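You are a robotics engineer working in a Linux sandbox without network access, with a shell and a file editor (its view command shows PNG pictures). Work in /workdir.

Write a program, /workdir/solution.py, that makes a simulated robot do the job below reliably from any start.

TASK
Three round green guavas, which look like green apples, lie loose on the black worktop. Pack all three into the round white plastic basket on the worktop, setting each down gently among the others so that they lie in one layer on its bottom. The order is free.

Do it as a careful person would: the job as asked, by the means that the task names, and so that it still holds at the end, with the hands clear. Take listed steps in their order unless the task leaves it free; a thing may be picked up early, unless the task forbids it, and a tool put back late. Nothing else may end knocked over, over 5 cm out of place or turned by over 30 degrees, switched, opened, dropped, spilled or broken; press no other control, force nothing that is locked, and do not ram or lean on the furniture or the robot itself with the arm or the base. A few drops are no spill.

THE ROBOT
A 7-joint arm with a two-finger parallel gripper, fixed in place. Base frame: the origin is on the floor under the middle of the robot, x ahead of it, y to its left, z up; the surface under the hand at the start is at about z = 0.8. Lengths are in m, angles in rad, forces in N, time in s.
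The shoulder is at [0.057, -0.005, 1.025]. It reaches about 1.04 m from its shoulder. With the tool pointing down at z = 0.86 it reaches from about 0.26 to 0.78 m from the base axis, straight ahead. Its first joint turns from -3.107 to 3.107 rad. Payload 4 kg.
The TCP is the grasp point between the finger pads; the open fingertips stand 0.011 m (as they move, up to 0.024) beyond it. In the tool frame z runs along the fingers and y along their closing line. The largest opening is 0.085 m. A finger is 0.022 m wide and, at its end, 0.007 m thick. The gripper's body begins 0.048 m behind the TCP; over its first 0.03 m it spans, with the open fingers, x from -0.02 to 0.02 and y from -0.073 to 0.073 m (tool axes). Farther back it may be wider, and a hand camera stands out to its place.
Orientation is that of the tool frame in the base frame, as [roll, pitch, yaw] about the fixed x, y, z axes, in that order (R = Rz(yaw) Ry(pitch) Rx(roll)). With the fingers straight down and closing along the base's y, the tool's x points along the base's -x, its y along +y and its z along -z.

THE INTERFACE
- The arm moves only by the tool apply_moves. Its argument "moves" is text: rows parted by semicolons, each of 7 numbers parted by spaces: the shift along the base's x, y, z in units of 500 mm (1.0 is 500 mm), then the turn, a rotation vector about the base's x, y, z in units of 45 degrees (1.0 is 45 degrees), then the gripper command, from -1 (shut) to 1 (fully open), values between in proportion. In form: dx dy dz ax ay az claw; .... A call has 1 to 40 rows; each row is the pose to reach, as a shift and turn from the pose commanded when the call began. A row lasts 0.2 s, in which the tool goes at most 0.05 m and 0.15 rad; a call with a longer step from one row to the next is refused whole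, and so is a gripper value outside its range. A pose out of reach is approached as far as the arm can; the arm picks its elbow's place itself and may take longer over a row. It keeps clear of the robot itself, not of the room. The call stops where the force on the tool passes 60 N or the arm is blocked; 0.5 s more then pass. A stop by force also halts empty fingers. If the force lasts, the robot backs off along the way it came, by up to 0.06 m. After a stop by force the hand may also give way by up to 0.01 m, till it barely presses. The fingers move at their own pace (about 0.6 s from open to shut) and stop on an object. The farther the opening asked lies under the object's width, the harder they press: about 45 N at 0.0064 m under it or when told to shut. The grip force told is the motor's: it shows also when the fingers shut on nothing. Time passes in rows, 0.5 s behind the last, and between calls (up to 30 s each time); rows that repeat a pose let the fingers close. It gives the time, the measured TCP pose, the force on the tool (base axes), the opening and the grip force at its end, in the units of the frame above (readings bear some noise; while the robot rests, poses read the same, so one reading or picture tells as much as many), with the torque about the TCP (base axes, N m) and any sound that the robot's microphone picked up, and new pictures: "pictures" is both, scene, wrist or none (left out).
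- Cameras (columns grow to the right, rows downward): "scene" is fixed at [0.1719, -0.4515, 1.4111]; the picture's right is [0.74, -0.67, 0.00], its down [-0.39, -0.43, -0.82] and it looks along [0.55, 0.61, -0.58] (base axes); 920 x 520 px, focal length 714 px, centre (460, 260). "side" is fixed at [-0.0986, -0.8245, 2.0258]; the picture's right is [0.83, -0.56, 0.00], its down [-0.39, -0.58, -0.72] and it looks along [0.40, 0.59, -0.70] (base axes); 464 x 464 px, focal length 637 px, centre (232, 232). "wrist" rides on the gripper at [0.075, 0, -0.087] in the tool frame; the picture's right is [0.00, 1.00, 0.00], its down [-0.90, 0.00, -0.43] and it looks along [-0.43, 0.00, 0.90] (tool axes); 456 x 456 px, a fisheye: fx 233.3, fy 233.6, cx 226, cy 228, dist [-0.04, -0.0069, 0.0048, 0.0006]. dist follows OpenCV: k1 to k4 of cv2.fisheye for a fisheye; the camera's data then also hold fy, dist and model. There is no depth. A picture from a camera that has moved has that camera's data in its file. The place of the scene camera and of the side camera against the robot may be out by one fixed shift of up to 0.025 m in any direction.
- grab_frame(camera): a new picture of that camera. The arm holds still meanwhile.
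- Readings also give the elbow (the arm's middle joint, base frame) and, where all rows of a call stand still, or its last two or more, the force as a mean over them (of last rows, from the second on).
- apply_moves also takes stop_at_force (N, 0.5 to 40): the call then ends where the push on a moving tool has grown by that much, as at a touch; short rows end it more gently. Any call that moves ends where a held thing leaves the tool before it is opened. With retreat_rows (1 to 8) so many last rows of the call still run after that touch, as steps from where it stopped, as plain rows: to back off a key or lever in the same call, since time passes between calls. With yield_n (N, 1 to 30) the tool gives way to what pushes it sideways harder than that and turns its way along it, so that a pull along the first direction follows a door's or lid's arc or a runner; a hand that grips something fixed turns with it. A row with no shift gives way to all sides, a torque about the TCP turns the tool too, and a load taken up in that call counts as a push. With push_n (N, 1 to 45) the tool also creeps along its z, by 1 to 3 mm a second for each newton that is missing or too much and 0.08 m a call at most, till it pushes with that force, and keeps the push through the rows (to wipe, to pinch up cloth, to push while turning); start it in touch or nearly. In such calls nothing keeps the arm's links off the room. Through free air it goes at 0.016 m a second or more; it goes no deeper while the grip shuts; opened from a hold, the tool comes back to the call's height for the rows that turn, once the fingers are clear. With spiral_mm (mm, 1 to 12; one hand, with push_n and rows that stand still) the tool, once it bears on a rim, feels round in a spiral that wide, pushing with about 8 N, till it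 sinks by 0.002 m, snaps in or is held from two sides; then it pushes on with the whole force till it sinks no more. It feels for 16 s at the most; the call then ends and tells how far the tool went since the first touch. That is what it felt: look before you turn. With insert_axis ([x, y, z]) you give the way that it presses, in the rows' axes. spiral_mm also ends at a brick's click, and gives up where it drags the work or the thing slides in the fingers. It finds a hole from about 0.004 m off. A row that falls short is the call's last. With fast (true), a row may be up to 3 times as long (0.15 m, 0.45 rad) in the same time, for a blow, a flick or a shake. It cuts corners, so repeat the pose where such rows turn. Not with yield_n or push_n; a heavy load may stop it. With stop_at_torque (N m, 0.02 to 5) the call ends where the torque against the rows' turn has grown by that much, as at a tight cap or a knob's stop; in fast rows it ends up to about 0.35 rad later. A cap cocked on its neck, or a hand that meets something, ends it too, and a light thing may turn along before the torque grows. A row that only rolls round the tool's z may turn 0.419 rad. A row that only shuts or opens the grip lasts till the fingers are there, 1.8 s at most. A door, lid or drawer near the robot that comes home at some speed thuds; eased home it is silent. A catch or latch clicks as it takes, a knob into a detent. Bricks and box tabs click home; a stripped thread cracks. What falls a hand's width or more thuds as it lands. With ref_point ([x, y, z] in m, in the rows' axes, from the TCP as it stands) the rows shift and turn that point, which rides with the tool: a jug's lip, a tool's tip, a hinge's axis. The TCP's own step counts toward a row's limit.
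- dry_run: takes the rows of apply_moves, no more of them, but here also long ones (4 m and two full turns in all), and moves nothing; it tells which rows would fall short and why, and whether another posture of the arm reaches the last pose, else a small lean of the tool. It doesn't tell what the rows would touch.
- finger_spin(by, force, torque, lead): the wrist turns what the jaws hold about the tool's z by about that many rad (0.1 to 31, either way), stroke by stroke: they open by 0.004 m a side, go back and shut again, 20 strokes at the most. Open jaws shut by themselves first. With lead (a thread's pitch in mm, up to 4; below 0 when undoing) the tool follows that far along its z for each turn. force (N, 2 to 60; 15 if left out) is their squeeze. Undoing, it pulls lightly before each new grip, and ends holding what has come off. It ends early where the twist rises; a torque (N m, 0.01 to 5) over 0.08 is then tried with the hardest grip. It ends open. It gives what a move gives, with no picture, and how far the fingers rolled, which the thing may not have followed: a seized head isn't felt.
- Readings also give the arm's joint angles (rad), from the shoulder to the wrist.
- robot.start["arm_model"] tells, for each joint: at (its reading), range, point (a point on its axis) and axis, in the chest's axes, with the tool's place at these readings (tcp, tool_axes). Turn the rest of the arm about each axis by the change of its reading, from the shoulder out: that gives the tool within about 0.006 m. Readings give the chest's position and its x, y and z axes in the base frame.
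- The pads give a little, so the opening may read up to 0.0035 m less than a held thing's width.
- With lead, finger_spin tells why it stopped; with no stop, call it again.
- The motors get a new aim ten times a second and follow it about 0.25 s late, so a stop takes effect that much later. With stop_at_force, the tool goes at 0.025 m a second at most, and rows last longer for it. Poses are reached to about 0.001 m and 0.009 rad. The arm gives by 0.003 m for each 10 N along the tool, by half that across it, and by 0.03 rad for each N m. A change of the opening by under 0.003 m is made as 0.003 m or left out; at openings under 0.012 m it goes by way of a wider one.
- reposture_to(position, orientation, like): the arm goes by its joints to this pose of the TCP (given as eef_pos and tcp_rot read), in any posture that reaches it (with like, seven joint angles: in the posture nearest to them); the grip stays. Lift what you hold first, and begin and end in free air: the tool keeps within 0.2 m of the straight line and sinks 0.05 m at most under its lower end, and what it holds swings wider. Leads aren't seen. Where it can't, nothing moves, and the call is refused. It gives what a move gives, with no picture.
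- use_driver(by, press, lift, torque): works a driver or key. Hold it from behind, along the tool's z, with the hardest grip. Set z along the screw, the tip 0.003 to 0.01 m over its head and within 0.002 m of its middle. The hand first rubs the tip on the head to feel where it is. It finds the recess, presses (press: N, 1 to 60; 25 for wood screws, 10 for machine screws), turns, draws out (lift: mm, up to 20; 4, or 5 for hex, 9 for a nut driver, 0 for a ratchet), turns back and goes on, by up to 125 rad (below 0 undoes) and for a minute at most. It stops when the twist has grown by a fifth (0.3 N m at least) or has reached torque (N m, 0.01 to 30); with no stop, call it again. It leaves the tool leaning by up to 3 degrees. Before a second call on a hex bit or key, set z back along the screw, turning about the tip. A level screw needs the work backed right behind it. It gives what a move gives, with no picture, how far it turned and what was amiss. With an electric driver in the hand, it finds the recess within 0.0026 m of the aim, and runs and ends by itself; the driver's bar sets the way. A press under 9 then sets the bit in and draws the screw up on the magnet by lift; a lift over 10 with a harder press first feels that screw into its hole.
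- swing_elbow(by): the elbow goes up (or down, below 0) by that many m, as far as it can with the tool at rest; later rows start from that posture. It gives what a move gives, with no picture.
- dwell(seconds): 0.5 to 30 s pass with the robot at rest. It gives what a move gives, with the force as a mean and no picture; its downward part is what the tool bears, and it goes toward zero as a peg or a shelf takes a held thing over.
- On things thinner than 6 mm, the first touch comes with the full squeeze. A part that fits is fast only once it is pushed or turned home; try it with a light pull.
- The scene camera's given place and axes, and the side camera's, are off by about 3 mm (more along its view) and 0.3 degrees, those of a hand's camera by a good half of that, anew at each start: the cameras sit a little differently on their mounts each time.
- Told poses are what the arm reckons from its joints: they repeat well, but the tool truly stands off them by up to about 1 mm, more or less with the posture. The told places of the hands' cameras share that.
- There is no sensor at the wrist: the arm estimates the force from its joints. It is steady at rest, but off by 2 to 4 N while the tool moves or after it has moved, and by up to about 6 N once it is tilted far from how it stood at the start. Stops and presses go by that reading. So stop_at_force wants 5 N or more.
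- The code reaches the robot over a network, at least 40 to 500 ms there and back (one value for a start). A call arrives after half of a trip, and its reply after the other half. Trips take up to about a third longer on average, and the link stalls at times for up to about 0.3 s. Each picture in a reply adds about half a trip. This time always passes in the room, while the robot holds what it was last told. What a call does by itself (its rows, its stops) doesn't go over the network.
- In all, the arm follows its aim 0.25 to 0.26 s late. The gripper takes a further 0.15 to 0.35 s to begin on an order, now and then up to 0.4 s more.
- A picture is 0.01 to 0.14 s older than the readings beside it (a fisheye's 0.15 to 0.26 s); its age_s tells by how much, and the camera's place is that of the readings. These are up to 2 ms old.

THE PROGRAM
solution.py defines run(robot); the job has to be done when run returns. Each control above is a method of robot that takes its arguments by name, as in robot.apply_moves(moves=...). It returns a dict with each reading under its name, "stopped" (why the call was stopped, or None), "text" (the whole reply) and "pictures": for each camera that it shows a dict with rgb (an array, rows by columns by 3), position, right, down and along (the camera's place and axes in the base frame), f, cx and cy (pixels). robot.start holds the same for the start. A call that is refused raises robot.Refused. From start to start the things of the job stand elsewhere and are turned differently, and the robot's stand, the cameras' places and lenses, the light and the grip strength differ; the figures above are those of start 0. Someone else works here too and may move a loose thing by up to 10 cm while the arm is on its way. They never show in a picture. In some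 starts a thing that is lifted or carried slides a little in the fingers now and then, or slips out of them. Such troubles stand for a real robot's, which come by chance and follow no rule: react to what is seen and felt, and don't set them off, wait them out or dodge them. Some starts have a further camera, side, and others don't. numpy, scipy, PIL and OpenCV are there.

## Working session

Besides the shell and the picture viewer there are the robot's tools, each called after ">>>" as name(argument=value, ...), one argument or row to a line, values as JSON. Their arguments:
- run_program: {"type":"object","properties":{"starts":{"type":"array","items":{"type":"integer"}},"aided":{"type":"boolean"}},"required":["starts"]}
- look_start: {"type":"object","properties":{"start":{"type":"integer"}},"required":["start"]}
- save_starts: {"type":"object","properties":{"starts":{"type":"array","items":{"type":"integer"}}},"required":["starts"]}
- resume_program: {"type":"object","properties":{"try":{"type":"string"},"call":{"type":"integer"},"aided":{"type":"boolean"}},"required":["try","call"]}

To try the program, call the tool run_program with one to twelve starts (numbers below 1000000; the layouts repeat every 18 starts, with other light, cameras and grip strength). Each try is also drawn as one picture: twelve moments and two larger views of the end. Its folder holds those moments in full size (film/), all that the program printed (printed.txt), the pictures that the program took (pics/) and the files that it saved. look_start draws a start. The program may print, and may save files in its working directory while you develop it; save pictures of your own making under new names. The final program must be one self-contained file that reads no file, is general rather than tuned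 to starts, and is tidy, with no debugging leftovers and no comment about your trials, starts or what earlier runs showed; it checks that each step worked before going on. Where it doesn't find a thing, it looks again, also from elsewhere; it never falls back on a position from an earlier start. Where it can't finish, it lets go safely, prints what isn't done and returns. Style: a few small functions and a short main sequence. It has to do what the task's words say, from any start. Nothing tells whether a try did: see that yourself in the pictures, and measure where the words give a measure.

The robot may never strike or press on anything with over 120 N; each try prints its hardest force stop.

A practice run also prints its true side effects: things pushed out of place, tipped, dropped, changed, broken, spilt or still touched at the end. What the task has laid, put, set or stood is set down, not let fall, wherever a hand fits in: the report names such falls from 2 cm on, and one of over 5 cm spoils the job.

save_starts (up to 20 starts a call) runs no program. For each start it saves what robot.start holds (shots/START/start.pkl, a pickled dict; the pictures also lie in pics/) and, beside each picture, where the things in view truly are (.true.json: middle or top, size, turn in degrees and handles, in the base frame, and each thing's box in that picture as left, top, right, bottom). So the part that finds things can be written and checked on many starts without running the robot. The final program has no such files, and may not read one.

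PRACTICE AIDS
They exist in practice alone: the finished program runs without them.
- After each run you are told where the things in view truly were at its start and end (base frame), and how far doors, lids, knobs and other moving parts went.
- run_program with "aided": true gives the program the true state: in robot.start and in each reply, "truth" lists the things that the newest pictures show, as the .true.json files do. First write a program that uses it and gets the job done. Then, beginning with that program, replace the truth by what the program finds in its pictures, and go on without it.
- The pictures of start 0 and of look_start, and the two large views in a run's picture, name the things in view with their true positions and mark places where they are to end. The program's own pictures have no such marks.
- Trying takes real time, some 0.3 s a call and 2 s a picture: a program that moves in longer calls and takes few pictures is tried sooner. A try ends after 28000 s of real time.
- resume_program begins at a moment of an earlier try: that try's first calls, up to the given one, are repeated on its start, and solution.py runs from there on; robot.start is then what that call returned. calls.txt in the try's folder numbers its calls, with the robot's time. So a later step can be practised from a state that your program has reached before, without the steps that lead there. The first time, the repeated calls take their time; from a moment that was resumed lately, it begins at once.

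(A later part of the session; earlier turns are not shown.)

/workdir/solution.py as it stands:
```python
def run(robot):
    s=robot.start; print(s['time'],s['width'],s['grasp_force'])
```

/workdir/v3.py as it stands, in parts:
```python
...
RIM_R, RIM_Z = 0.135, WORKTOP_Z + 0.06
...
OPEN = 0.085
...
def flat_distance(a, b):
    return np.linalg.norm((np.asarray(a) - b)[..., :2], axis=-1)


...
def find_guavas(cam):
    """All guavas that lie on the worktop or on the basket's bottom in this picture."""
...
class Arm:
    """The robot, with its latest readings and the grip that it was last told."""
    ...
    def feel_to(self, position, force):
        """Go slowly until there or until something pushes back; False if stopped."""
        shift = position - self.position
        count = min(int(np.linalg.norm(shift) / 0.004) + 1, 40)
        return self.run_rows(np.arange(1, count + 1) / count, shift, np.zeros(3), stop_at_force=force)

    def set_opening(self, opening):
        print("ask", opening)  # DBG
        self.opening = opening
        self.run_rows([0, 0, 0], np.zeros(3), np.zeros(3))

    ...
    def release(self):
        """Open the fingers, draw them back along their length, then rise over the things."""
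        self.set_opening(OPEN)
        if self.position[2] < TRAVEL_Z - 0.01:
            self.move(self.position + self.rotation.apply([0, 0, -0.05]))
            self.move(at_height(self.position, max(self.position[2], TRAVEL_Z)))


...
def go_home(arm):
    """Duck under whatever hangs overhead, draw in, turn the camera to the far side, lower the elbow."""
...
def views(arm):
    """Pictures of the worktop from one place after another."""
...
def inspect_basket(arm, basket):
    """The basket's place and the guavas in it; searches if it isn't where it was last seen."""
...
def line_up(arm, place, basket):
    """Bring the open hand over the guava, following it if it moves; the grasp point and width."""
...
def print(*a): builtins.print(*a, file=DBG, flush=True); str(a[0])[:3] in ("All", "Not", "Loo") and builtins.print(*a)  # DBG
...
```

>>> resume_program(
  try="runs/017_start20502",
  call=29,
  aided=true,
)

```text
start 20502: the program ran to its end; ended at 45 s after 0 calls; force stops 0; side effects: guava broken; guava is still touched; picture: runs/020_start20502/film.png
truly, at the start (base frame, m): guava middle [0.663, -0.178, 0.835], turned -71.0 degrees; guava basket top [0.841, 0.071, 0.804], turned -135.0 degrees; guava middle [0.632, -0.006, 0.833], turned -124.0 degrees; guava middle [0.464, 0.199, 0.835], turned -84.0 degrees; plastic bowl middle [0.813, -0.247, 0.827], turned -135.0 degrees; flask carrying handle middle [0.827, -0.346, 1.027], turned to 0.0 degrees (shut -130.0, open 0.0); plastic basket middle [0.841, 0.071, 0.83], turned -135.0 degrees; pepper jar lid middle [0.936, -0.118, 0.944], turned -100.0 degrees; bag of dried onions middle [0.587, 0.124, 1.46], turned -135.0 degrees; pepper jar middle [0.936, -0.118, 0.874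], turned -100.0 degrees
truly, at the end (base frame, m): guava middle [0.663, -0.178, 0.835], turned -71.0 degrees; guava basket top [0.841, 0.071, 0.804], turned -135.0 degrees; guava middle [0.631, -0.003, 0.833], turned -124.0 degrees; guava middle [0.464, 0.199, 0.835], turned -84.0 degrees; plastic basket middle [0.841, 0.071, 0.83], turned -135.0 degrees; plastic bowl middle [0.813, -0.247, 0.827], turned -135.0 degrees; second ring key middle [0.491, 0.272, 0.806], slid to -0.0 (shut 0.0, open 0.002); pepper jar middle [0.936, -0.118, 0.874], turned -100.0 degrees; pepper jar lid middle [0.936, -0.118, 0.944], turned -100.0 degrees; salt jar middle [1.008, -0.035, 0.874], turned -60.0 degrees; bag of greens middle [0.795, 0.345, 0.893]; salt jar lid middle [1.008, -0.035, 0.944], turned -60.0 degrees; sugar jar middle [0.983, 0.184, 0.874], turned -85.0 degrees; sugar jar lid middle [0.983, 0.184, 0.944], turned -85.0 degrees; chopping board stand middle [1.013, -0.214, 0.897], turned -135.0 degrees; fish sauce bottle middle [1.054, 0.099, 0.934], turned -95.0 degrees
truly, parts that move: flask carrying handle turns from -130 (shut) to 0 (open) degrees: 0 at the start, 0 to 0 on the way, 0 at the end; hob plus key slides from 0 (shut) to 2 (open) mm: -0 at the start, -0 to -0 on the way, -0 at the end; hob power key slides from 0 (shut) to 2 (open) mm: -0 at the start, -0 to -0 on the way, -0 at the end; second ring key slides from 0 (shut) to 2 (open) mm: -0 at the start, -0 to -0 on the way, -0 at the end
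45.0 0.0589 10.8
```

```bash
cd /workdir && cat cmp.py; python cmp.py runs/013_start23/dbg.txt runs/014_start8/dbg.txt runs/016_*/dbg.txt | cut -c1-260; ls runs | head -60 | tr '\n' ' '
```

```text
import re,sys
for fn in sys.argv[1:]:
    print('=====',fn)
    out=''
    for l in open(fn):
        m=re.match(r'\s+([\d.]+) \[(.*?)\] \[(.*?)\] ([\d.]+) ([\d.]+) (.*)',l)
        if l.startswith('CYCLE'):
            print(out); out=l.strip().replace("0.836 ]","")[:60]+' '
        elif l.startswith('ask'): out+=' >%.1f'%(float(l.split()[1])*1000); 
        elif m:
            z=float(m.group(2).split(',')[2])
            if z<0.86 or 0.2<float(m.group(5))<7.5 or 'left' in m.group(6): out+=' (%s%.1f %s%s)'%('^' if z>.842 else '',float(m.group(4))*1000,m.group(5),' LEFT' if 'left' in m.group(6) else '')
    print(out)
===== runs/013_start23/dbg.txt

CYCLE [0.5079 0.0242 0.834 ] w 66.3 dir 67  (85.1 0.0) >55.3 (59.2 11.0) (^59.2 10.3) >52.1 (^56.8 11.8) (56.8 11.6) >85.0 (85.1 0.1)
CYCLE [0.4104 0.1711 0.834 ] w 73.2 dir 11  (85.1 0.0) >62.2 (66.9 12.4) (^66.4 11.8) (66.4 11.9) >85.0 (85.1 0.8)
CYCLE [ 0.521  -0.2073  0.834 ] w 72.8 dir 170  (85.1 0.0) >61.8 (66.0 11.5) (^66.0 11.2) (^66.0 10.8) >85.0 (^85.1 0.1)
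===== runs/014_start8/dbg.txt

CYCLE [ 0.5606 -0.1485  0.834 ] w 73.3 dir 83  (85.1 0.0) >63.8 (66.4 9.1) (^66.4 8.4) (66.4 9.3) >85.0 (85.1 0.1)
CYCLE [ 0.4359 -0.2123  0.834 ] w 67.8 dir 145  (84.8 0.0) >58.3 (60.5 8.5) (^60.5 7.6) (59.5 6.6) >85.0 (85.1 0.0)
CYCLE [0.3014 0.1596 0.834 ] w 74.2 dir 103  (85.1 0.0) >64.7 (68.8 0.1 LEFT) >64.7 (65.3 0.7) >57.9 (60.8 12.4) (^60.8 12.1) (^60.8 12.2) >85.0 (^85.1 0.1)
===== runs/016_start10/dbg.txt

CYCLE [0.4521 0.0275 0.834 ] w 67.4 dir 118  (85.1 0.0) >55.9 (60.5 16.6) (^60.5 15.9) (^60.0 15.9) >85.0 (^85.1 0.1)
CYCLE [ 0.5238 -0.1653  0.834 ] w 73.3 dir 115  (85.1 0.2) >61.8 (65.5 13.6) (^65.1 13.4) (^65.1 12.8) >85.0 (^85.1 0.5)
CYCLE [0.3489 0.168  0.834 ] w 73.4 dir 5  (84.9 0.1) >61.9 (65.5 13.5) (^65.1 12.4) (^65.5 13.0) >85.0 (^84.9 0.0)
===== runs/016_start11/dbg.txt

CYCLE [0.5139 0.015  0.834 ] w 67.1 dir 41  (85.3 0.1) >55.6 (59.5 16.5) (^59.2 15.3) (^59.2 15.3) >85.0 (^85.3 0.2)
CYCLE [ 0.4469 -0.1954  0.834 ] w 73.1 dir 118  (85.3 0.1) >61.6 (65.3 13.4) (^65.3 12.4) (^65.3 12.3) >85.0 (^85.3 0.1)
CYCLE [0.3289 0.2141 0.834 ] w 73.4 dir 113  (85.3 0.0) >61.9 (65.5 13.2) (^65.5 12.1) (^65.5 12.4) >85.0 (^85.3 0.0)
===== runs/016_start12/dbg.txt

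CYCLE [0.4782 0.0918 0.834 ] w 67.6 dir 132  (85.0 0.1) >56.1 (60.5 16.3) (^60.1 15.3) (60.1 15.5) >85.0 (85.0 0.2)
CYCLE [ 0.5613 -0.1216  0.834 ] w 73.9 dir 41  (85.0 0.0) >62.4 (65.5 11.7) (^65.5 11.3) (^65.5 11.4) >85.0 (^85.0 0.4) >85.0 >85.0 >85.0 >85.0 >85.0 >85.0 >85.0 >85.0 >85.0 >85.0 >85.0
===== runs/016_start13/dbg.txt

CYCLE [ 0.6699 -0.0636  0.834 ] w 73.6 dir 164  (85.0 0.1) >62.1 (66.3 13.2) (^66.3 13.0) (^66.3 13.0) >85.0 (^85.0 0.1)
CYCLE [0.5793 0.0821 0.834 ] w 67.7 dir 103  (85.0 0.0) >56.2 (61.2 16.6) (^60.8 15.2) (^60.8 14.4) >85.0 (^85.0 0.4)
CYCLE [0.3156 0.2891 0.834 ] w 73.1 dir 48  (85.0 0.0) >61.6 (65.5 13.8) (^65.5 13.4) (^65.5 13.3) >85.0 (^85.0 0.0)
===== runs/016_start14/dbg.txt

CYCLE [ 0.5661 -0.0091  0.834 ] w 67.2 dir 53  (85.3 0.0) >55.7 (58.8 15.0) (^58.8 14.7) (58.8 15.0) >85.0 (^85.3 0.2)
CYCLE [ 0.6314 -0.2274  0.834 ] w 74.3 dir 98  (85.3 0.0) >62.8 (65.2 11.1) (^65.2 11.4) (^65.2 11.3) >85.0 (^85.3 0.2)
CYCLE [0.4261 0.1512 0.834 ] w 73.8 dir 32  (85.3 0.0) >62.3 (65.6 13.3) (^65.2 12.3) (^65.2 12.7) >85.0 (^84.8 0.0)
===== runs/016_start15/dbg.txt

CYCLE [ 0.6257 -0.0719  0.834 ] w 74.7 dir 22  (85.2 0.1) >63.2 (67.2 15.8) (^66.9 15.4) (^66.9 15.3) >85.0 (^85.2 0.8)
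CYCLE [0.4933 0.0413 0.834 ] w 67.4 dir 40  (84.9 0.1) >55.9 (59.7 16.8) (^59.1 16.0) (^58.8 15.7) >85.0 (^85.2 0.8)
CYCLE [0.3426 0.2476 0.834 ] w 73.0 dir 131  (85.2 0.0) >61.5 (64.5 14.6) (^64.5 11.9) (^63.9 11.9) >85.0 (^85.2 0.1)
===== runs/016_start16/dbg.txt

CYCLE [0.4859 0.0961 0.834 ] w 67.7 dir 87  (85.1 0.0) >56.2 (59.9 12.5) (^59.9 12.7) (59.9 12.3) >85.0 (^85.1 0.1)
CYCLE [ 0.5862 -0.16    0.834 ] w 73.8 dir 68  (85.1 0.2) >62.3 (66.1 10.5) (^65.5 10.7) (^66.1 10.5) >85.0 (^85.1 0.2)
CYCLE [0.3468 0.2351 0.834 ] w 73.3 dir 24  (85.1 0.1) >61.8 (65.5 11.4) (^65.5 11.4) (^65.5 11.8) >85.0 (^85.1 0.0)
===== runs/016_start17/dbg.txt

CYCLE [ 0.6663 -0.1023  0.834 ] w 72.7 dir 10  (85.3 0.1) >61.2 (65.1 16.2) (^65.1 15.8) (65.1 15.1) >85.0 (85.3 0.0)
CYCLE [ 0.564 -0.187  0.834] w 68.2 dir 149  (85.3 0.0) >56.7 (60.5 13.4) (^60.5 13.1) (60.5 13.2) >85.0 (85.3 0.1)
CYCLE [0.4071 0.1565 0.834 ] w 73.0 dir 69  (85.3 0.1) >61.5 (64.5 14.5) (^64.9 11.5) (^64.9 11.7) >85.0 (^85.3 0.1)
===== runs/016_start4/dbg.txt

CYCLE [0.4365 0.0614 0.834 ] w 68.5 dir 94  (85.2 0.1) >57.0 (61.2 13.2) (^60.7 12.1) (60.7 11.9) >85.0 (85.2 0.2)
CYCLE [ 0.5255 -0.1917  0.834 ] w 73.9 dir 112  (85.2 0.0) >62.4 (66.0 11.6) (^65.5 11.2) (^65.5 11.7) >85.0 (^85.2 0.0)
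CYCLE [0.2851 0.1797 0.834 ] w 73.9 dir 168  (85.2 0.0) >62.4 (65.5 11.5) (^65.5 11.3) (^65.5 11.0) >85.0 (^85.2 0.0)
===== runs/016_start8/dbg.txt

CYCLE [ 0.5606 -0.1485  0.834 ] w 73.8 dir 83  (85.1 0.0) >62.3 (65.6 13.1) (^65.6 12.9) (^65.6 12.8) >85.0 (^84.8 0.0)
CYCLE [ 0.4356 -0.2123  0.834 ] w 68.2 dir 140  (84.8 0.1) >56.7 (59.2 12.0) (^59.2 12.3) (59.2 12.2) >85.0 (85.1 0.1)
CYCLE [0.3014 0.1597 0.834 ] w 73.1 dir 103  (85.1 0.0) >61.6 (64.0 12.1) (^64.0 11.3) (^64.0 12.1) >85.0 (^85.1 0.1)
003_start0 003_start2 003_start7 004_start0 004_start3 004_start7 005_start0 005_start7 006_start0 006_start7 007_start0 007_start3 007_start7 008_start0 008_start7 009_start0 009_start21 009_start22 009_start3 009_start7 010_start0 010_start21 010_start22 010_start3 010_start7 011_start0 011_start21 011_start22 011_start23 011_start3 011_start7 012_start0 013_start0 013_start21 013_start22 013_start23 013_start3 013_start7 014_start1 014_start10 014_start23 014_start4 014_start5 014_start6 014_start8 014_start9 015_start4 016_start10 016_start11 016_start12 016_start13 016_start14 016_start15 016_start16 016_start17 016_start4 016_start8 017_start1001 017_start12 017_start20502 
```

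```bash
cd /workdir && python cmp.py runs/013_*/dbg.txt runs/014_*/dbg.txt | grep -v '^$' | sed -e 's/CYCLE \[[^]]*\]//' | cut -c1-230
```

```text
===== runs/013_start0/dbg.txt
 w 67.4 dir 109  (85.3 0.1) >56.4 (59.2 14.5) (^58.8 13.1) (^58.8 12.9) >85.0 (^85.3 0.0)
 w 73.3 dir 53  (85.3 0.1) >62.3 (65.2 14.3) (^65.2 12.5) (^65.2 12.8) >85.0 (^85.3 0.3)
 w 72.9 dir 161  (85.3 0.0) >61.9 (64.3 15.9) (^64.3 15.1) (^64.3 14.8) >85.0 (^85.3 0.0)
===== runs/013_start21/dbg.txt
 w 67.0 dir 117  (85.1 0.1) >56.0 (60.8 17.8) (^60.5 15.3) (^60.5 15.1) >85.0 (^85.1 0.6)
 w 73.2 dir 157  (85.1 0.1) >62.2 (65.6 12.7) (^65.6 11.6) (^65.6 12.2) >85.0 (^85.1 0.6)
 w 72.9 dir 105  (85.1 0.1) >61.9 (65.9 14.7) (^65.9 14.3) (^65.6 12.7) >85.0 (^85.1 0.1)
===== runs/013_start22/dbg.txt
 w 67.6 dir 84  (85.1 0.0) >56.6 (59.2 12.5) (^59.2 11.7) (59.2 12.1) >85.0 (85.1 0.0)
 w 73.1 dir 107  (85.1 0.1) >62.1 (65.1 16.6) (^64.8 15.4) (^64.8 15.3) >85.0 (^85.1 0.8)
 w 73.3 dir 173  (85.1 0.0) >62.3 (64.8 14.7) (^64.8 12.5) (^64.8 12.8) >85.0 (^85.1 0.0)
===== runs/013_start23/dbg.txt
 w 66.3 dir 67  (85.1 0.0) >55.3 (59.2 11.0) (^59.2 10.3) >52.1 (^56.8 11.8) (56.8 11.6) >85.0 (85.1 0.1)
 w 73.2 dir 11  (85.1 0.0) >62.2 (66.9 12.4) (^66.4 11.8) (66.4 11.9) >85.0 (85.1 0.8)
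 w 72.8 dir 170  (85.1 0.0) >61.8 (66.0 11.5) (^66.0 11.2) (^66.0 10.8) >85.0 (^85.1 0.1)
===== runs/013_start3/dbg.txt
 w 68.1 dir 123  (85.2 0.1) >57.1 (60.4 17.2) (^60.0 16.1) (60.4 13.1) >85.0 (84.8 0.0)
 w 73.3 dir 162  (84.8 0.0) >62.3 (65.3 12.5) (^65.3 12.6) (^64.8 11.8) >85.0 (^85.2 0.0)
 w 73.3 dir 105  (85.2 0.1) >62.3 (65.6 14.9) (^65.3 13.1) (^65.3 13.5) >85.0 (^85.2 0.1)
 w 76.0 dir 11  (85.2 0.0) >65.0 (66.8 4.1) >59.4 (62.7 14.3) (^62.4 13.2) (62.4 12.5) >85.0 (85.2 0.0)
 w 71.9 dir 54  (85.2 0.0) >60.9 (63.2 11.3) (^63.2 11.4) (^63.2 7.2) (62.7 9.0) >85.0 (85.2 0.0)
===== runs/013_start7/dbg.txt
 w 73.8 dir 90  (85.2 0.0) >62.8 (67.2 14.6) (^67.2 14.1) (^67.2 14.1) >85.0 (^85.2 0.1)
 w 67.2 dir 118  (85.2 0.0) >56.2 (59.6 20.0) (^60.0 14.0) (^60.0 14.3) >85.0 (^85.2 0.2)
 w 73.4 dir 144  (85.2 0.1) >62.4 (66.8 14.2) (^66.4 13.5) (^66.4 13.6) >85.0 (^85.2 0.0)
===== runs/014_start1/dbg.txt
 w 73.2 dir 165  (85.3 0.1) >63.7 (67.1 6.8) >63.7 (67.1 6.2) >60.5 (66.0 11.5) (^65.5 11.9) (^65.5 12.4) (^65.5 11.5) (^66.0 12.2) >85.0 (^85.3 0.0)
 w 67.8 dir 158  (85.3 0.0) >58.3 (63.2 10.2) (^62.9 9.3) (^62.4 9.1) >85.0 (^85.3 0.5)
 w 73.3 dir 116  (85.3 0.0) >63.8 (66.8 6.4) >63.8 (66.8 6.7) >60.6 (65.5 11.5) (^65.5 11.6) (^65.5 11.7) >85.0 (^85.3 0.0)
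===== runs/014_start10/dbg.txt
 w 67.8 dir 118  (85.1 0.1) >58.3 (62.1 12.4) (^62.1 12.2) (^62.1 12.0) >85.0 (^85.1 0.2)
 w 73.2 dir 120  (85.1 0.0) >63.7 (66.5 8.1) (^66.5 8.4) (^66.5 9.0) (^66.5 8.9) (^66.5 8.7) >85.0 (^85.1 0.3)
 w 73.4 dir 5  (85.1 0.1) >63.9 (66.5 8.2) (^66.5 7.5) (^66.5 7.3) >63.9 (^66.5 7.0) >60.7 (^64.4 13.2) (^64.4 13.7) (^64.4 13.4) >85.0 (^85.1 0.0)
===== runs/014_start23/dbg.txt
 w 66.1 dir 67  (85.1 0.1) >56.6 (60.7 10.5) (^60.5 11.4) (60.5 11.1) >85.0 (85.1 0.1)
 w 72.9 dir 16  (84.7 0.0) >63.4 (66.4 8.3) (^66.4 7.8) (^66.4 9.7) >85.0 (^85.1 0.1)
 w 72.9 dir 165  (85.1 0.1) >63.4 (66.9 10.2) (^66.4 9.9) (^66.0 9.7) >85.0 (^85.1 0.0)
===== runs/014_start4/dbg.txt
 w 68.3 dir 94  (85.2 0.0) >58.8 (62.4 9.8) (^61.9 9.7) (61.9 9.9) >85.0 (85.2 0.5)
 w 74.0 dir 107  (84.8 0.0) >64.5 (67.2 6.9) >64.5 (67.2 7.8) (^66.8 6.6) >64.5 (^66.8 6.4) >61.3 (^65.3 15.2) (^65.3 15.2) >85.0 (^85.2 0.0)
 w 73.5 dir 168  (85.2 0.0) >64.0 (66.8 7.7) (^66.5 6.8) >64.0 (^66.5 7.5) (^66.5 7.1) >64.0 (^66.5 7.3) >60.8 (^64.0 12.9) >85.0 (^85.2 0.1)
===== runs/014_start5/dbg.txt
 w 66.6 dir 72  (85.3 0.0) >57.1 (60.9 12.4) (^60.5 11.6) (^60.9 11.6) >85.0 (^85.3 0.6)
 w 74.1 dir 15  (85.3 0.0) >64.6 (66.6 6.4) >64.6 (66.6 6.3) >61.4 (64.9 14.9) (^64.3 13.9) (^64.3 14.2) >85.0 (^85.3 0.0)
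 w 73.9 dir 45  (85.3 0.1) >64.4 (68.0 12.5) (^67.7 11.2) (^67.3 10.5) >85.0 (^85.3 0.0)
===== runs/014_start6/dbg.txt
 w 73.6 dir 103  (85.1 0.1) >64.1 (67.1 11.4) (^67.1 11.3) (^67.1 11.5) >85.0 (^85.1 0.1)
 w 67.5 dir 33  (85.1 0.1) >58.0 (60.7 12.7) (^60.7 11.3) (60.7 11.3) >85.0 (85.1 0.1)
 w 73.0 dir 21  (85.1 0.1) >63.5 (66.9 12.1) (^66.9 11.9) (^66.4 11.0) >85.0 (^85.1 0.1)
===== runs/014_start8/dbg.txt
 w 73.3 dir 83  (85.1 0.0) >63.8 (66.4 9.1) (^66.4 8.4) (66.4 9.3) >85.0 (85.1 0.1)
 w 67.8 dir 145  (84.8 0.0) >58.3 (60.5 8.5) (^60.5 7.6) (59.5 6.6) >85.0 (85.1 0.0)
 w 74.2 dir 103  (85.1 0.0) >64.7 (68.8 0.1 LEFT) >64.7 (65.3 0.7) >57.9 (60.8 12.4) (^60.8 12.1) (^60.8 12.2) >85.0 (^85.1 0.1)
===== runs/014_start9/dbg.txt
 w 73.2 dir 177  (85.1 0.0) >63.7 (67.0 7.7) (^66.2 7.7) (66.2 7.7) >85.0 (85.1 0.5)
 w 67.6 dir 136  (85.1 0.1) >58.1 (62.5 12.0) (^62.2 11.1) (62.2 10.9) >85.0 (85.1 0.1)
 w 72.9 dir 60  (85.1 0.0) >63.4 (66.2 8.3) (^65.9 8.1) (^66.2 8.2) >85.0 (^84.7 0.2)
```

```bash
cd /workdir && cat exp_tail.py; ls runs/011_start0 runs/010_start0 runs/009_start0; python cmp.py runs/011_*/dbg.txt | grep -v '^$' | sed -e 's/CYCLE \[[^]]*\]//' | cut -c1-250 | head -70
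```

```text
def run(robot):
    global DBG; DBG = open("dbg.txt", "w")
    arm = Arm(robot)
    arm.travel(at_height(arm.position, 0.95), None)
    for t in [t for t in robot.start["truth"] if t["name"] == "guava"][:2]:
        c = np.array(t["centre"])
        for az in (-70, -45, -20, 5, 30, 55, 80):
            R = Rotation.from_euler("ZYZ", [np.radians(az), -np.radians(45), np.pi]) * Rotation.from_euler("x", np.pi)
            arm.travel(c + R.apply([0, 0, -0.11]), R)
            arm.look()
        arm.travel(at_height(arm.position, 0.97), None)
    import pickle; pickle.dump(LOG, open("log.pkl", "wb"))
runs/009_start0:
calls.txt
dbg.txt
film
film.png
log.pkl
pics
printed.txt
solution.py

runs/010_start0:
calls.txt
dbg.txt
film
film.png
log.pkl
pics
printed.txt
solution.py

runs/011_start0:
calls.txt
dbg.txt
film
film.png
log.pkl
pics
printed.txt
solution.py
===== runs/011_start0/dbg.txt
CYCLE rel 160 w 76.6 tilt 19  (85.3 0.0) >76.6 (76.5 0.0 LEFT) >65.6 (68.4 14.4) (^68.4 14.0) (68.4 13.9) >85.0 (85.3 0.1)
CYCLE rel 70 w 75.1 tilt 20  (85.3 0.0) >75.1 (75.2 0.1) >64.1 (65.2 4.2) >58.6 (59.6 7.9) >55.4 (58.0 11.0) (^58.0 10.5) >52.2 (^54.5 14.2) (54.5 13.8) >85.0 (85.3 0.1)
CYCLE rel 20 w 65.6 tilt 20  (85.3 0.1) >65.6 (66.0 0.1) >54.6 (58.0 17.1) (^57.6 16.6) (57.6 16.1) >85.0 (85.3 0.0)
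CYCLE rel 125 w 67.4 tilt 20  (85.3 0.0) >67.4 (67.7 1.0) >56.4 (59.2 16.3) (^59.2 13.2) (59.2 14.6) >85.0 (85.3 0.0)
===== runs/011_start21/dbg.txt
CYCLE rel 160 w 76.5 tilt 19  (85.1 0.1) >76.5 (76.8 0.4 LEFT) >65.5 (70.4 17.9) (^70.1 16.9) (70.1 17.2) >85.0 (85.1 0.0)
CYCLE rel 70 w 74.9 tilt 20  (85.1 0.0) >74.9 (75.2 0.1) >63.9 (65.6 3.9) >58.2 (62.1 12.2) (^62.1 11.7) (62.1 11.9) >85.0 (85.1 0.0)
CYCLE rel 20 w 70.9 tilt 20  (85.1 0.1) >70.9 (71.0 0.1) >59.9 (64.3 14.7) (^64.3 13.5) (64.3 14.7) >85.0 (85.1 0.1)
CYCLE rel 125 w 72.1 tilt 20  (85.1 0.0) >72.1 (72.3 0.1) >61.1 (66.6 16.5) (^65.9 16.0) (65.9 16.1) >85.0 (85.1 0.1)
CYCLE rel 50 w 74.1 tilt 20  (85.1 0.2) >74.1 (74.2 0.1) >63.1 (64.3 2.9) >56.8 (60.8 14.5) (^60.5 14.1) (60.5 13.8) >85.0 (84.8 0.1)
CYCLE rel 95 w 72.8 tilt 20  (84.8 0.1) >72.8 (73.0 0.2) >61.8 (63.7 4.6) >56.5 (60.8 14.0) (^60.8 14.0) (60.8 14.6) >85.0 (85.1 0.0)
===== runs/011_start22/dbg.txt
CYCLE rel 50 w 75.8 tilt 19  (85.1 0.0) >75.8 (75.9 0.0) >64.8 (64.8 3.5) >58.8 (59.2 0.0 LEFT) (^59.6 0.0) (59.2 0.1) >85.0 (85.1 0.0)
CYCLE rel 95 w 71.2 tilt 19  (85.1 0.1) >71.2 (71.0 0.0) >60.2 (61.1 3.8) >54.5 (57.3 8.7) >51.3 (54.0 15.1) (^54.0 14.5) (54.0 14.8) >85.0 (85.1 0.0)
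CYCLE rel 160 w 75.2 tilt 19  (85.1 0.1) >75.2 (75.5 0.8) >64.2 (67.0 11.5) (^67.0 10.6) >61.0 (^63.6 13.5) (63.6 12.5) >85.0 (85.1 0.1)
===== runs/011_start23/dbg.txt
CYCLE rel 160 w 76.1 tilt 10  (85.1 0.1) >76.1 (76.3 0.1) >65.1 (68.9 15.4) (^68.9 11.5) (69.3 11.5) >85.0 (85.1 0.1)
CYCLE rel 70 w 75.4 tilt 10  (85.1 0.0) >75.4 (75.2 0.1) >64.4 (66.0 3.8) >58.6 (62.0 12.9) (^62.0 10.3) >55.4 (^59.6 11.2) (59.6 11.3) >85.0 (85.1 0.0)
CYCLE rel 20 w 70.1 tilt 10  (85.1 0.0) >70.1 (70.0 0.1) >59.1 (62.0 8.5) >55.9 (60.5 12.2) (^60.1 12.4) (60.5 12.4) >85.0 (84.7 0.1)
CYCLE rel 125 w 72.3 tilt 10  (84.7 0.0) >72.3 (72.8 0.0) >61.3 (65.1 12.8) (^65.1 12.1) (65.1 12.5) >85.0 (85.1 0.2)
CYCLE rel 50 w 71.0 tilt 10  (85.1 0.1) >71.0 (71.5 0.2) >60.0 (60.7 3.1) >53.9 (57.6 12.0) (^57.6 12.0) (57.6 12.7) >85.0 (85.1 0.0)
CYCLE rel 95 w 71.7 tilt 10  (85.1 0.1) >71.7 (72.4 0.1) >60.7 (62.7 5.8) >56.2 (60.7 12.8) (^60.7 11.7) (60.7 11.7) >85.0 (85.1 0.1)
===== runs/011_start3/dbg.txt
CYCLE rel 160 w 76.5 tilt 19  (85.2 0.1) >76.5 (76.3 3.0) >65.5 (69.2 15.3) (^69.2 15.3) (69.2 14.8) >85.0 (85.2 0.2)
CYCLE rel 70 w 75.9 tilt 20  (85.2 0.0) >75.9 (76.3 0.1) >64.9 (65.3 3.2) >58.7 (61.5 12.6) (^61.5 11.9) (61.5 11.7) >85.0 (85.2 0.1)
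CYCLE rel 20 w 70.2 tilt 20  (84.8 0.1) >70.2 (70.0 0.0) >59.2 (62.7 16.6) (^62.7 15.6) (62.7 15.9) >85.0 (85.2 0.0)
CYCLE rel 125 w 71.7 tilt 20  (85.2 0.1) >71.7 (72.1 0.1) >60.7 (64.8 19.1) (^64.4 17.1) (64.4 17.8) >85.0 (85.2 0.1)
CYCLE rel 50 w 73.5 tilt 20  (85.2 0.0) >73.5 (74.5 0.2) >62.5 (63.6 4.2) >57.0 (59.7 12.3) (^59.2 11.7) (59.2 11.8) >85.0 (84.8 0.0)
CYCLE rel 95 w 71.9 tilt 20  (84.8 0.2) >71.9 (72.1 0.1) >60.9 (62.4 4.5) >55.6 (58.5 13.2) (^58.5 12.9) (58.5 12.9) >85.0 (84.8 0.2)
===== runs/011_start7/dbg.txt
CYCLE rel 50 w 73.4 tilt 19  (85.2 0.0) >73.4 (73.2 0.0) >62.4 (64.0 4.8) >57.3 (61.2 15.3) (^61.2 15.0) (61.2 15.3) >85.0 (85.2 0.0)
CYCLE rel 95 w 72.9 tilt 19  (85.2 0.1) >72.9 (73.2 0.0) >61.9 (64.0 7.0) >58.1 (62.0 16.1) (^62.0 16.1) (62.0 16.0) >85.0 (85.2 0.2)
CYCLE rel 160 w 74.8 tilt 19  (85.2 0.2) >74.8 (75.6 3.3) >63.8 (69.6 24.2) (^68.8 16.1) (68.8 16.1) >85.0 (85.2 0.0)
CYCLE rel 70 w 72.6 tilt 20  (85.2 0.0) >72.6 (73.2 0.0) >61.6 (63.6 6.7) >57.7 (61.6 12.6) (^61.2 12.1) (61.2 12.9) >85.0 (84.8 0.0)
CYCLE rel 20 w 67.9 tilt 20  (84.8 0.1) >67.9 (68.0 0.4) >56.9 (61.6 13.9) (^62.0 14.7) (62.0 15.4) >85.0 (85.2 0.1)
CYCLE rel 125 w 69.6 tilt 20  (85.2 0.1) >69.6 (72.0 2.1 LEFT) >58.6 (64.0 20.3) (^64.4 16.2) (64.4 16.9) >85.0 (85.2 0.1)
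```

```bash
cd /workdir && cat > e_head.py <<'EOF'
import numpy as np
def grip(robot, w, rows=3, **k):
    c=2*w/85-1
    s=robot.apply_moves(moves="; ".join(["0 0 0 0 0 0 %.5f"%c]*rows), **k)
    print("ask %.1f -> %.1f %.1f N t=%.1f"%(w,s['width']*1000,s['grasp_force'],s['time']), s['wrist_force'], (s['stopped'] or '')[:40])
    return s
def size(robot):
    s=robot.grab_frame(camera="wrist")
    p=np.array(robot.start['eef_pos'])
    g=min([t for t in s['truth'] if t['name']=='guava'], key=lambda t: np.linalg.norm(np.array(t['centre'])-p))
    print({k:v for k,v in g.items() if k not in('box','name')})
EOF
cat e_head.py > solution.py; cat >> solution.py <<'EOF'
def run(robot):
    size(robot)
    for w in (70.7,67.6,64.5,61.4,58.3):
        grip(robot,w); size(robot)
    grip(robot,85); size(robot)
EOF
```

```text
(no output)
```

>>> resume_program(
  try="runs/017_start20502",
  call=28,
  aided=true,
)

```text
start 20502: the program ran to its end; ended at 53 s after 13 calls; force stops 0; side effects: guava broken; picture: runs/021_start20502/film.png
truly, at the start (base frame, m): guava middle [0.663, -0.178, 0.835], turned -71.0 degrees; guava basket top [0.841, 0.071, 0.804], turned -135.0 degrees; guava middle [0.632, -0.006, 0.833], turned -124.0 degrees; guava middle [0.464, 0.199, 0.835], turned -84.0 degrees; plastic bowl middle [0.813, -0.247, 0.827], turned -135.0 degrees; flask carrying handle middle [0.827, -0.346, 1.027], turned to 0.0 degrees (shut -130.0, open 0.0); plastic basket middle [0.841, 0.071, 0.83], turned -135.0 degrees; pepper jar lid middle [0.936, -0.118, 0.944], turned -100.0 degrees; bag of dried onions middle [0.587, 0.124, 1.46], turned -135.0 degrees; pepper jar middle [0.936, -0.118, 0.874], turned -100.0 degrees
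truly, at the end (base frame, m): guava middle [0.663, -0.178, 0.835], turned -71.0 degrees; guava basket top [0.841, 0.071, 0.804], turned -135.0 degrees; guava middle [0.631, -0.003, 0.833], turned -125.0 degrees; guava middle [0.464, 0.199, 0.835], turned -84.0 degrees; plastic basket middle [0.841, 0.071, 0.83], turned -135.0 degrees; plastic bowl middle [0.813, -0.247, 0.827], turned -135.0 degrees; second ring key middle [0.491, 0.272, 0.806], slid to -0.0 (shut 0.0, open 0.002); pepper jar middle [0.936, -0.118, 0.874], turned -100.0 degrees; pepper jar lid middle [0.936, -0.118, 0.944], turned -100.0 degrees; salt jar middle [1.008, -0.035, 0.874], turned -60.0 degrees; bag of greens middle [0.795, 0.345, 0.893]; salt jar lid middle [1.008, -0.035, 0.944], turned -60.0 degrees; sugar jar middle [0.983, 0.184, 0.874], turned -85.0 degrees; sugar jar lid middle [0.983, 0.184, 0.944], turned -85.0 degrees; chopping board stand middle [1.013, -0.214, 0.897], turned -135.0 degrees; fish sauce bottle middle [1.054, 0.099, 0.934], turned -95.0 degrees
truly, parts that move: flask carrying handle turns from -130 (shut) to 0 (open) degrees: 0 at the start, 0 to 0 on the way, 0 at the end; hob plus key slides from 0 (shut) to 2 (open) mm: -0 at the start, -0 to -0 on the way, -0 at the end; hob power key slides from 0 (shut) to 2 (open) mm: -0 at the start, -0 to -0 on the way, -0 at the end; second ring key slides from 0 (shut) to 2 (open) mm: -0 at the start, -0 to -0 on the way, -0 at the end
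{'centre': [0.632, -0.006, 0.833], 'size': [0.074, 0.072, 0.07], 'yaw': -124.0, 'tilt': 19, 'foot_top_z': [0.782, 0.883]}
ask 70.7 -> 71.2 0.2 N t=44.3 [-0.1, -2.0, 0.9] 
{'centre': [0.632, -0.005, 0.833], 'size': [0.074, 0.072, 0.07], 'yaw': -124.0, 'tilt': 19, 'foot_top_z': [0.782, 0.883]}
ask 67.6 -> 68.5 0.1 N t=45.5 [-0.7, -1.9, 0.9] 
{'centre': [0.631, -0.004, 0.833], 'size': [0.074, 0.072, 0.07], 'yaw': -124.0, 'tilt': 19, 'foot_top_z': [0.782, 0.883]}
ask 64.5 -> 65.3 3.1 N t=46.7 [-0.8, -1.2, 1.3] 
{'centre': [0.631, -0.003, 0.833], 'size': [0.074, 0.072, 0.07], 'yaw': -124.0, 'tilt': 19, 'foot_top_z': [0.782, 0.883]}
ask 61.4 -> 63.2 2.6 N t=49.1 [0.8, -1.2, 0.1] stopped in row 3: the held thing left th
{'centre': [0.631, -0.003, 0.833], 'size': [0.074, 0.072, 0.07], 'yaw': -125.0, 'tilt': 19, 'foot_top_z': [0.782, 0.883]}
ask 58.3 -> 58.9 0.0 N t=50.8 [-0.5, -0.8, 0.0] stopped in row 3: the held thing left th
{'centre': [0.631, -0.003, 0.833], 'size': [0.074, 0.072, 0.07], 'yaw': -125.0, 'tilt': 19, 'foot_top_z': [0.782, 0.883]}
ask 85.0 -> 84.8 0.1 N t=52.6 [-0.6, -0.9, -0.1] 
{'centre': [0.631, -0.003, 0.833], 'size': [0.074, 0.072, 0.07], 'yaw': -125.0, 'tilt': 19, 'foot_top_z': [0.782, 0.883]}
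```

```bash
cd /workdir && ls runs/021_start20502/pics | head -20; python - <<'EOF'
import glob,cv2,numpy as np
fs=sorted(glob.glob('runs/021_start20502/pics/*wrist.png'))[-7:]
ims=[cv2.resize(cv2.imread(f)[180:400,116:336],(400,400),interpolation=cv2.INTER_CUBIC) for f in fs]
ims=[cv2.convertScaleAbs(i,alpha=1.6,beta=10) for i in ims]
ims.append(ims[0]*0)
cv2.imwrite('t.png',np.vstack([np.hstack(ims[:4]),np.hstack(ims[4:8])]))
EOF
```

```text
037_wrist.json
037_wrist.png
039_wrist.json
039_wrist.png
041_wrist.json
041_wrist.png
043_wrist.json
043_wrist.png
046_wrist.json
046_wrist.png
048_wrist.json
048_wrist.png
050_wrist.json
050_wrist.png
```

View /workdir/t.png

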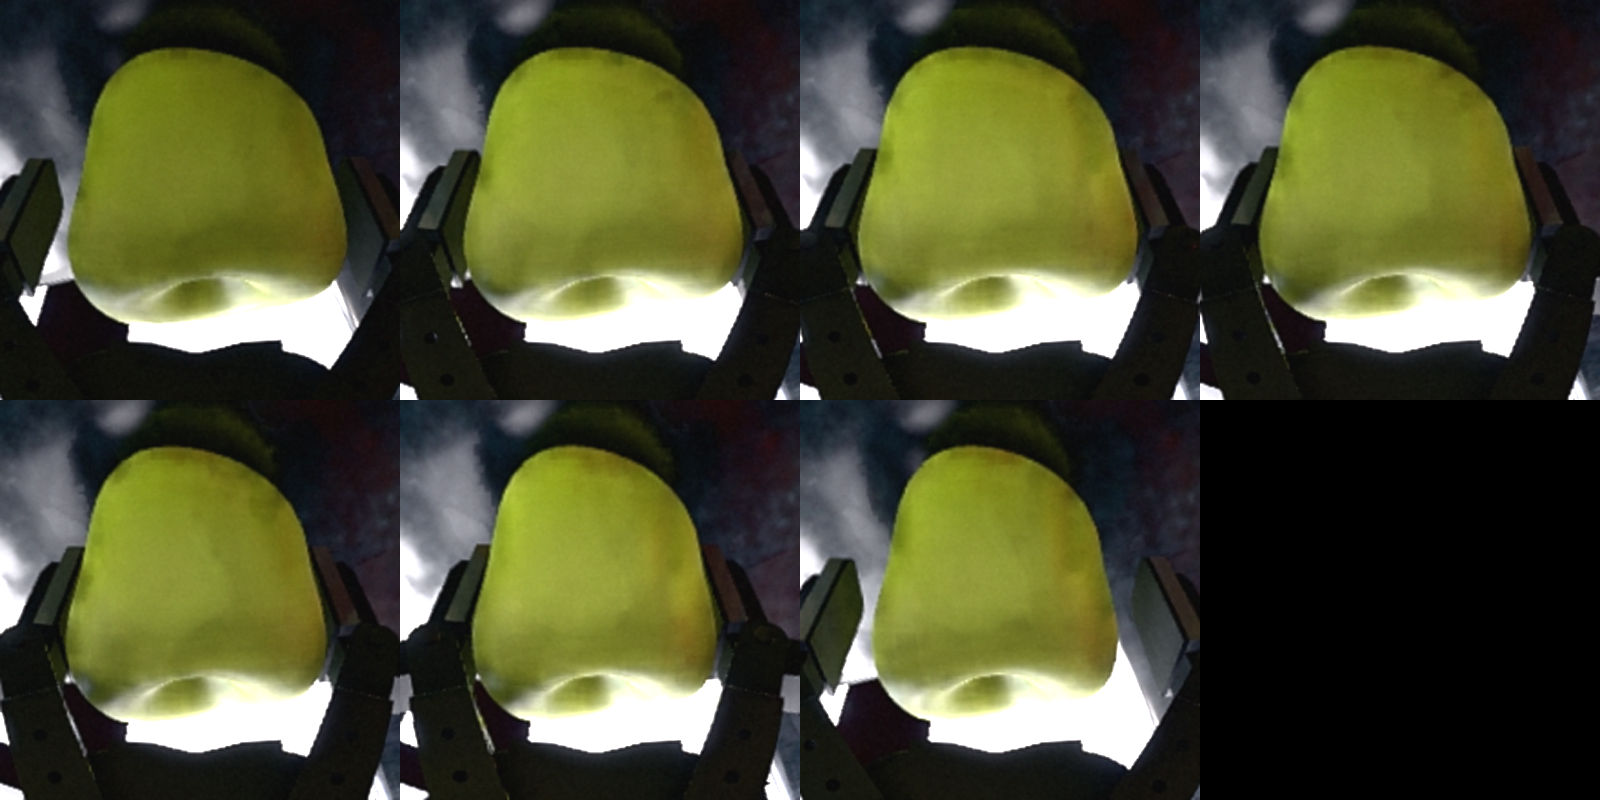

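```bash
cd /workdir && cat > e_head.py <<'EOF'
import numpy as np, cv2
from scipy.ndimage import map_coordinates
def grip(robot, w, rows=3, **k):
    c=2*w/85-1
    s=robot.apply_moves(moves="; ".join(["0 0 0 0 0 0 %.5f"%c]*rows), **k)
    print("ask %.1f -> %.1f %.1f N t=%.1f"%(w,s['width']*1000,s['grasp_force'],s['time']), s['wrist_force'], (s['stopped'] or '')[:40], end=' ')
    size(robot)
    return s
W0=[]
def size(robot):
    s=robot.grab_frame(camera="wrist"); im=cv2.GaussianBlur(s['pictures']['wrist']['rgb'].astype(np.float32),(0,0),.8)
    y=im[...,:2].mean(2)-im[...,2]; ws=[]
    for r in range(255,315,4):
        row=cv2.resize(y[r:r+1],(4560,1),interpolation=cv2.INTER_LINEAR)[0]; m=row>0.4*np.median(row[1800:2700])
        a=b=2260
        while m[a] and a>0:a-=1
        while m[b] and b<4559:b+=1
        ws.append(b-a)
    if not W0: W0.append(np.array(ws,float))
    print("scale %.3f"%np.median(np.array(ws)/W0[0]))
EOF
cat e_head.py > solution.py; cat >> solution.py <<'EOF'
def run(robot):
    size(robot)
    for w in (59,59,85): grip(robot,w)
EOF
```

```text
(no output)
```

>>> resume_program(
  try="runs/017_start20502",
  call=28,
)

```text
start 20502: the program ran to its end; ended at 48 s after 7 calls; force stops 0; side effects: none; picture: runs/022_start20502/film.png
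truly, at the start (base frame, m): guava middle [0.663, -0.178, 0.835], turned -71.0 degrees; guava basket top [0.841, 0.071, 0.804], turned -135.0 degrees; guava middle [0.632, -0.006, 0.833], turned -124.0 degrees; guava middle [0.464, 0.199, 0.835], turned -84.0 degrees; plastic bowl middle [0.813, -0.247, 0.827], turned -135.0 degrees; flask carrying handle middle [0.827, -0.346, 1.027], turned to 0.0 degrees (shut -130.0, open 0.0); plastic basket middle [0.841, 0.071, 0.83], turned -135.0 degrees; pepper jar lid middle [0.936, -0.118, 0.944], turned -100.0 degrees; bag of dried onions middle [0.587, 0.124, 1.46], turned -135.0 degrees; pepper jar middle [0.936, -0.118, 0.874], turned -100.0 degrees
truly, at the end (base frame, m): guava middle [0.663, -0.178, 0.835], turned -71.0 degrees; guava basket top [0.841, 0.071, 0.804], turned -135.0 degrees; guava middle [0.631, -0.003, 0.833], turned -125.0 degrees; guava middle [0.464, 0.199, 0.835], turned -84.0 degrees; plastic basket middle [0.841, 0.071, 0.83], turned -135.0 degrees; plastic bowl middle [0.813, -0.247, 0.827], turned -135.0 degrees; second ring key middle [0.491, 0.272, 0.806], slid to -0.0 (shut 0.0, open 0.002); pepper jar middle [0.936, -0.118, 0.874], turned -100.0 degrees; pepper jar lid middle [0.936, -0.118, 0.944], turned -100.0 degrees; salt jar middle [1.008, -0.035, 0.874], turned -60.0 degrees; bag of greens middle [0.795, 0.345, 0.893]; salt jar lid middle [1.008, -0.035, 0.944], turned -60.0 degrees; sugar jar middle [0.983, 0.184, 0.874], turned -85.0 degrees; sugar jar lid middle [0.983, 0.184, 0.944], turned -85.0 degrees; chopping board stand middle [1.013, -0.214, 0.897], turned -135.0 degrees; fish sauce bottle middle [1.054, 0.099, 0.934], turned -95.0 degrees
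truly, parts that move: flask carrying handle turns from -130 (shut) to 0 (open) degrees: 0 at the start, 0 to 0 on the way, 0 at the end; second ring key slides from 0 (shut) to 2 (open) mm: -0 at the start, -0 to -0 on the way, -0 at the end; hob plus key slides from 0 (shut) to 2 (open) mm: -0 at the start, -0 to -0 on the way, -0 at the end
scale 1.000
ask 59.0 -> 60.8 9.1 N t=45.2 [-1.6, -0.6, 3.9]  scale 0.924
ask 59.0 -> 61.1 9.3 N t=46.4 [-1.6, -0.5, 3.8]  scale 0.923
ask 85.0 -> 85.1 0.1 N t=48.0 [0.0, -0.8, 0.7]  scale 0.972
```

```bash
cd /workdir && cat e_head.py > solution.py; cat >> solution.py <<'EOF'
def run(robot):
    size(robot)
    for w in (64.5,85,63,85,62,85,61,85,60,85,59,85,58,85): grip(robot,w)
EOF
```

```text
(no output)
```

>>> resume_program(
  try="runs/017_start20502",
  call=28,
)

```text
start 20502: the program ran to its end; ended at 68 s after 29 calls; force stops 0; side effects: guava broken; picture: runs/023_start20502/film.png
truly, at the start (base frame, m): guava middle [0.663, -0.178, 0.835], turned -71.0 degrees; guava basket top [0.841, 0.071, 0.804], turned -135.0 degrees; guava middle [0.632, -0.006, 0.833], turned -124.0 degrees; guava middle [0.464, 0.199, 0.835], turned -84.0 degrees; plastic bowl middle [0.813, -0.247, 0.827], turned -135.0 degrees; flask carrying handle middle [0.827, -0.346, 1.027], turned to 0.0 degrees (shut -130.0, open 0.0); plastic basket middle [0.841, 0.071, 0.83], turned -135.0 degrees; pepper jar lid middle [0.936, -0.118, 0.944], turned -100.0 degrees; bag of dried onions middle [0.587, 0.124, 1.46], turned -135.0 degrees; pepper jar middle [0.936, -0.118, 0.874], turned -100.0 degrees
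truly, at the end (base frame, m): guava middle [0.663, -0.178, 0.835], turned -71.0 degrees; guava basket top [0.841, 0.071, 0.804], turned -135.0 degrees; guava middle [0.631, -0.003, 0.833], turned -126.0 degrees; guava middle [0.464, 0.199, 0.835], turned -84.0 degrees; plastic basket middle [0.841, 0.071, 0.83], turned -135.0 degrees; plastic bowl middle [0.813, -0.247, 0.827], turned -135.0 degrees; second ring key middle [0.491, 0.272, 0.806], slid to -0.0 (shut 0.0, open 0.002); pepper jar middle [0.936, -0.118, 0.874], turned -100.0 degrees; pepper jar lid middle [0.936, -0.118, 0.944], turned -100.0 degrees; salt jar middle [1.008, -0.035, 0.874], turned -60.0 degrees; bag of greens middle [0.795, 0.345, 0.893]; salt jar lid middle [1.008, -0.035, 0.944], turned -60.0 degrees; sugar jar middle [0.983, 0.184, 0.874], turned -85.0 degrees; sugar jar lid middle [0.983, 0.184, 0.944], turned -85.0 degrees; chopping board stand middle [1.013, -0.214, 0.897], turned -135.0 degrees; fish sauce bottle middle [1.054, 0.099, 0.934], turned -95.0 degrees
truly, parts that move: flask carrying handle turns from -130 (shut) to 0 (open) degrees: 0 at the start, 0 to 0 on the way, 0 at the end; second ring key slides from 0 (shut) to 2 (open) mm: -0 at the start, -0 to -0 on the way, -0 at the end; hob plus key slides from 0 (shut) to 2 (open) mm: -0 at the start, -0 to -0 on the way, -0 at the end
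scale 1.000
ask 64.5 -> 64.3 3.6 N t=44.3 [0.1, -1.7, 2.0]  scale 0.975
ask 85.0 -> 85.1 0.1 N t=46.1 [0.3, -1.5, 1.3]  scale 0.994
ask 63.0 -> 63.7 0.0 N t=48.2 [0.1, -1.0, 1.0] stopped in row 3: the held thing left th scale 0.936
ask 85.0 -> 85.1 0.0 N t=49.9 [-0.3, -0.9, 1.1]  scale 0.937
ask 62.0 -> 62.4 0.3 N t=51.5 [0.2, -1.3, 0.7]  scale 0.943
ask 85.0 -> 85.1 0.1 N t=53.1 [0.0, -0.9, 0.8]  scale 0.937
ask 61.0 -> 60.8 2.5 N t=54.8 [0.5, -0.6, 1.7]  scale 0.917
ask 85.0 -> 85.1 0.0 N t=56.6 [0.0, -0.5, -0.8]  scale 0.938
ask 60.0 -> 60.0 3.5 N t=58.5 [0.2, -0.7, 0.3]  scale 0.914
ask 85.0 -> 85.1 0.2 N t=60.2 [0.4, -0.9, -0.2]  scale 0.935
ask 59.0 -> 59.5 0.0 N t=62.3 [0.2, -0.2, 0.5] stopped in row 3: the held thing left th scale 0.893
ask 85.0 -> 85.1 0.1 N t=63.9 [0.2, -0.3, 0.6]  scale 0.890
ask 58.0 -> 58.9 0.9 N t=65.8 [0.6, -0.4, 0.8]  scale 0.888
ask 85.0 -> 85.1 0.1 N t=67.6 [0.5, -0.3, 0.3]  scale 0.889
```

```bash
cd /workdir && cat > e_tail.py <<'EOF'

def widths(arm):
    im=cv2.GaussianBlur(arm.robot.grab_frame(camera="wrist")['pictures']['wrist']['rgb'].astype(np.float32),(0,0),.8)
    y=im[...,:2].mean(2)-im[...,2]; ws=[]
    for r in range(255,315,4):
        row=cv2.resize(y[r:r+1],(4560,1),interpolation=cv2.INTER_LINEAR)[0]; m=row>0.4*np.median(row[1800:2700])
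        a=b=2260
        while m[a] and a>0:a-=1
        while m[b] and b<4559:b+=1
        ws.append(b-a)
    return np.array(ws,float)

def run(robot):
    global DBG; DBG = open("dbg.txt", "w"); out=open("exp.txt","w")
    arm = Arm(robot); rng=np.random.default_rng(int(robot.start['pictures']['wrist']['rgb'].sum()))
    go_home(arm)
    arm.set_opening(0.0); arm.set_opening(0.0); fmax=arm.grip; arm.set_opening(OPEN)
    basket,_=inspect_basket(arm,None)
    places=[]
    for cam in views(arm):
        places += [g for g in find_guavas(cam) if flat_distance(g, basket) > RIM_R and all(flat_distance(g, known) > 0.06 for known in places)]
        if len(places)>=3: break
    for n,place in enumerate(places):
        point,w=line_up(arm,place,basket)
        arm.feel_to(point,force=6)
        W0=widths(arm); cur=1.0
        for k in range(7):
            give=GIVES[rng.integers(len(GIVES))]
            arm.set_opening(w*cur-give/1000); s=arm.state
            held=np.median(widths(arm)/W0)
            arm.set_opening(OPEN); after=np.median(widths(arm)/W0)
            builtins.print(fmax,n,k,'%.1f %.1f %.1f'%(w*1000,w*cur*1000,give),'%.1f'%(s['width']*1000),s['grasp_force'],int(bool(s['stopped'])),'%.4f %.4f'%(held/cur,after/cur),file=out,flush=True)
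            cur=after
            if cur<0.8: break
        arm.release()
EOF
(cat v3.py; echo 'GIVES=[7,8,9,10,11]'; cat e_tail.py) > solution.py
```

```text
(no output)
```

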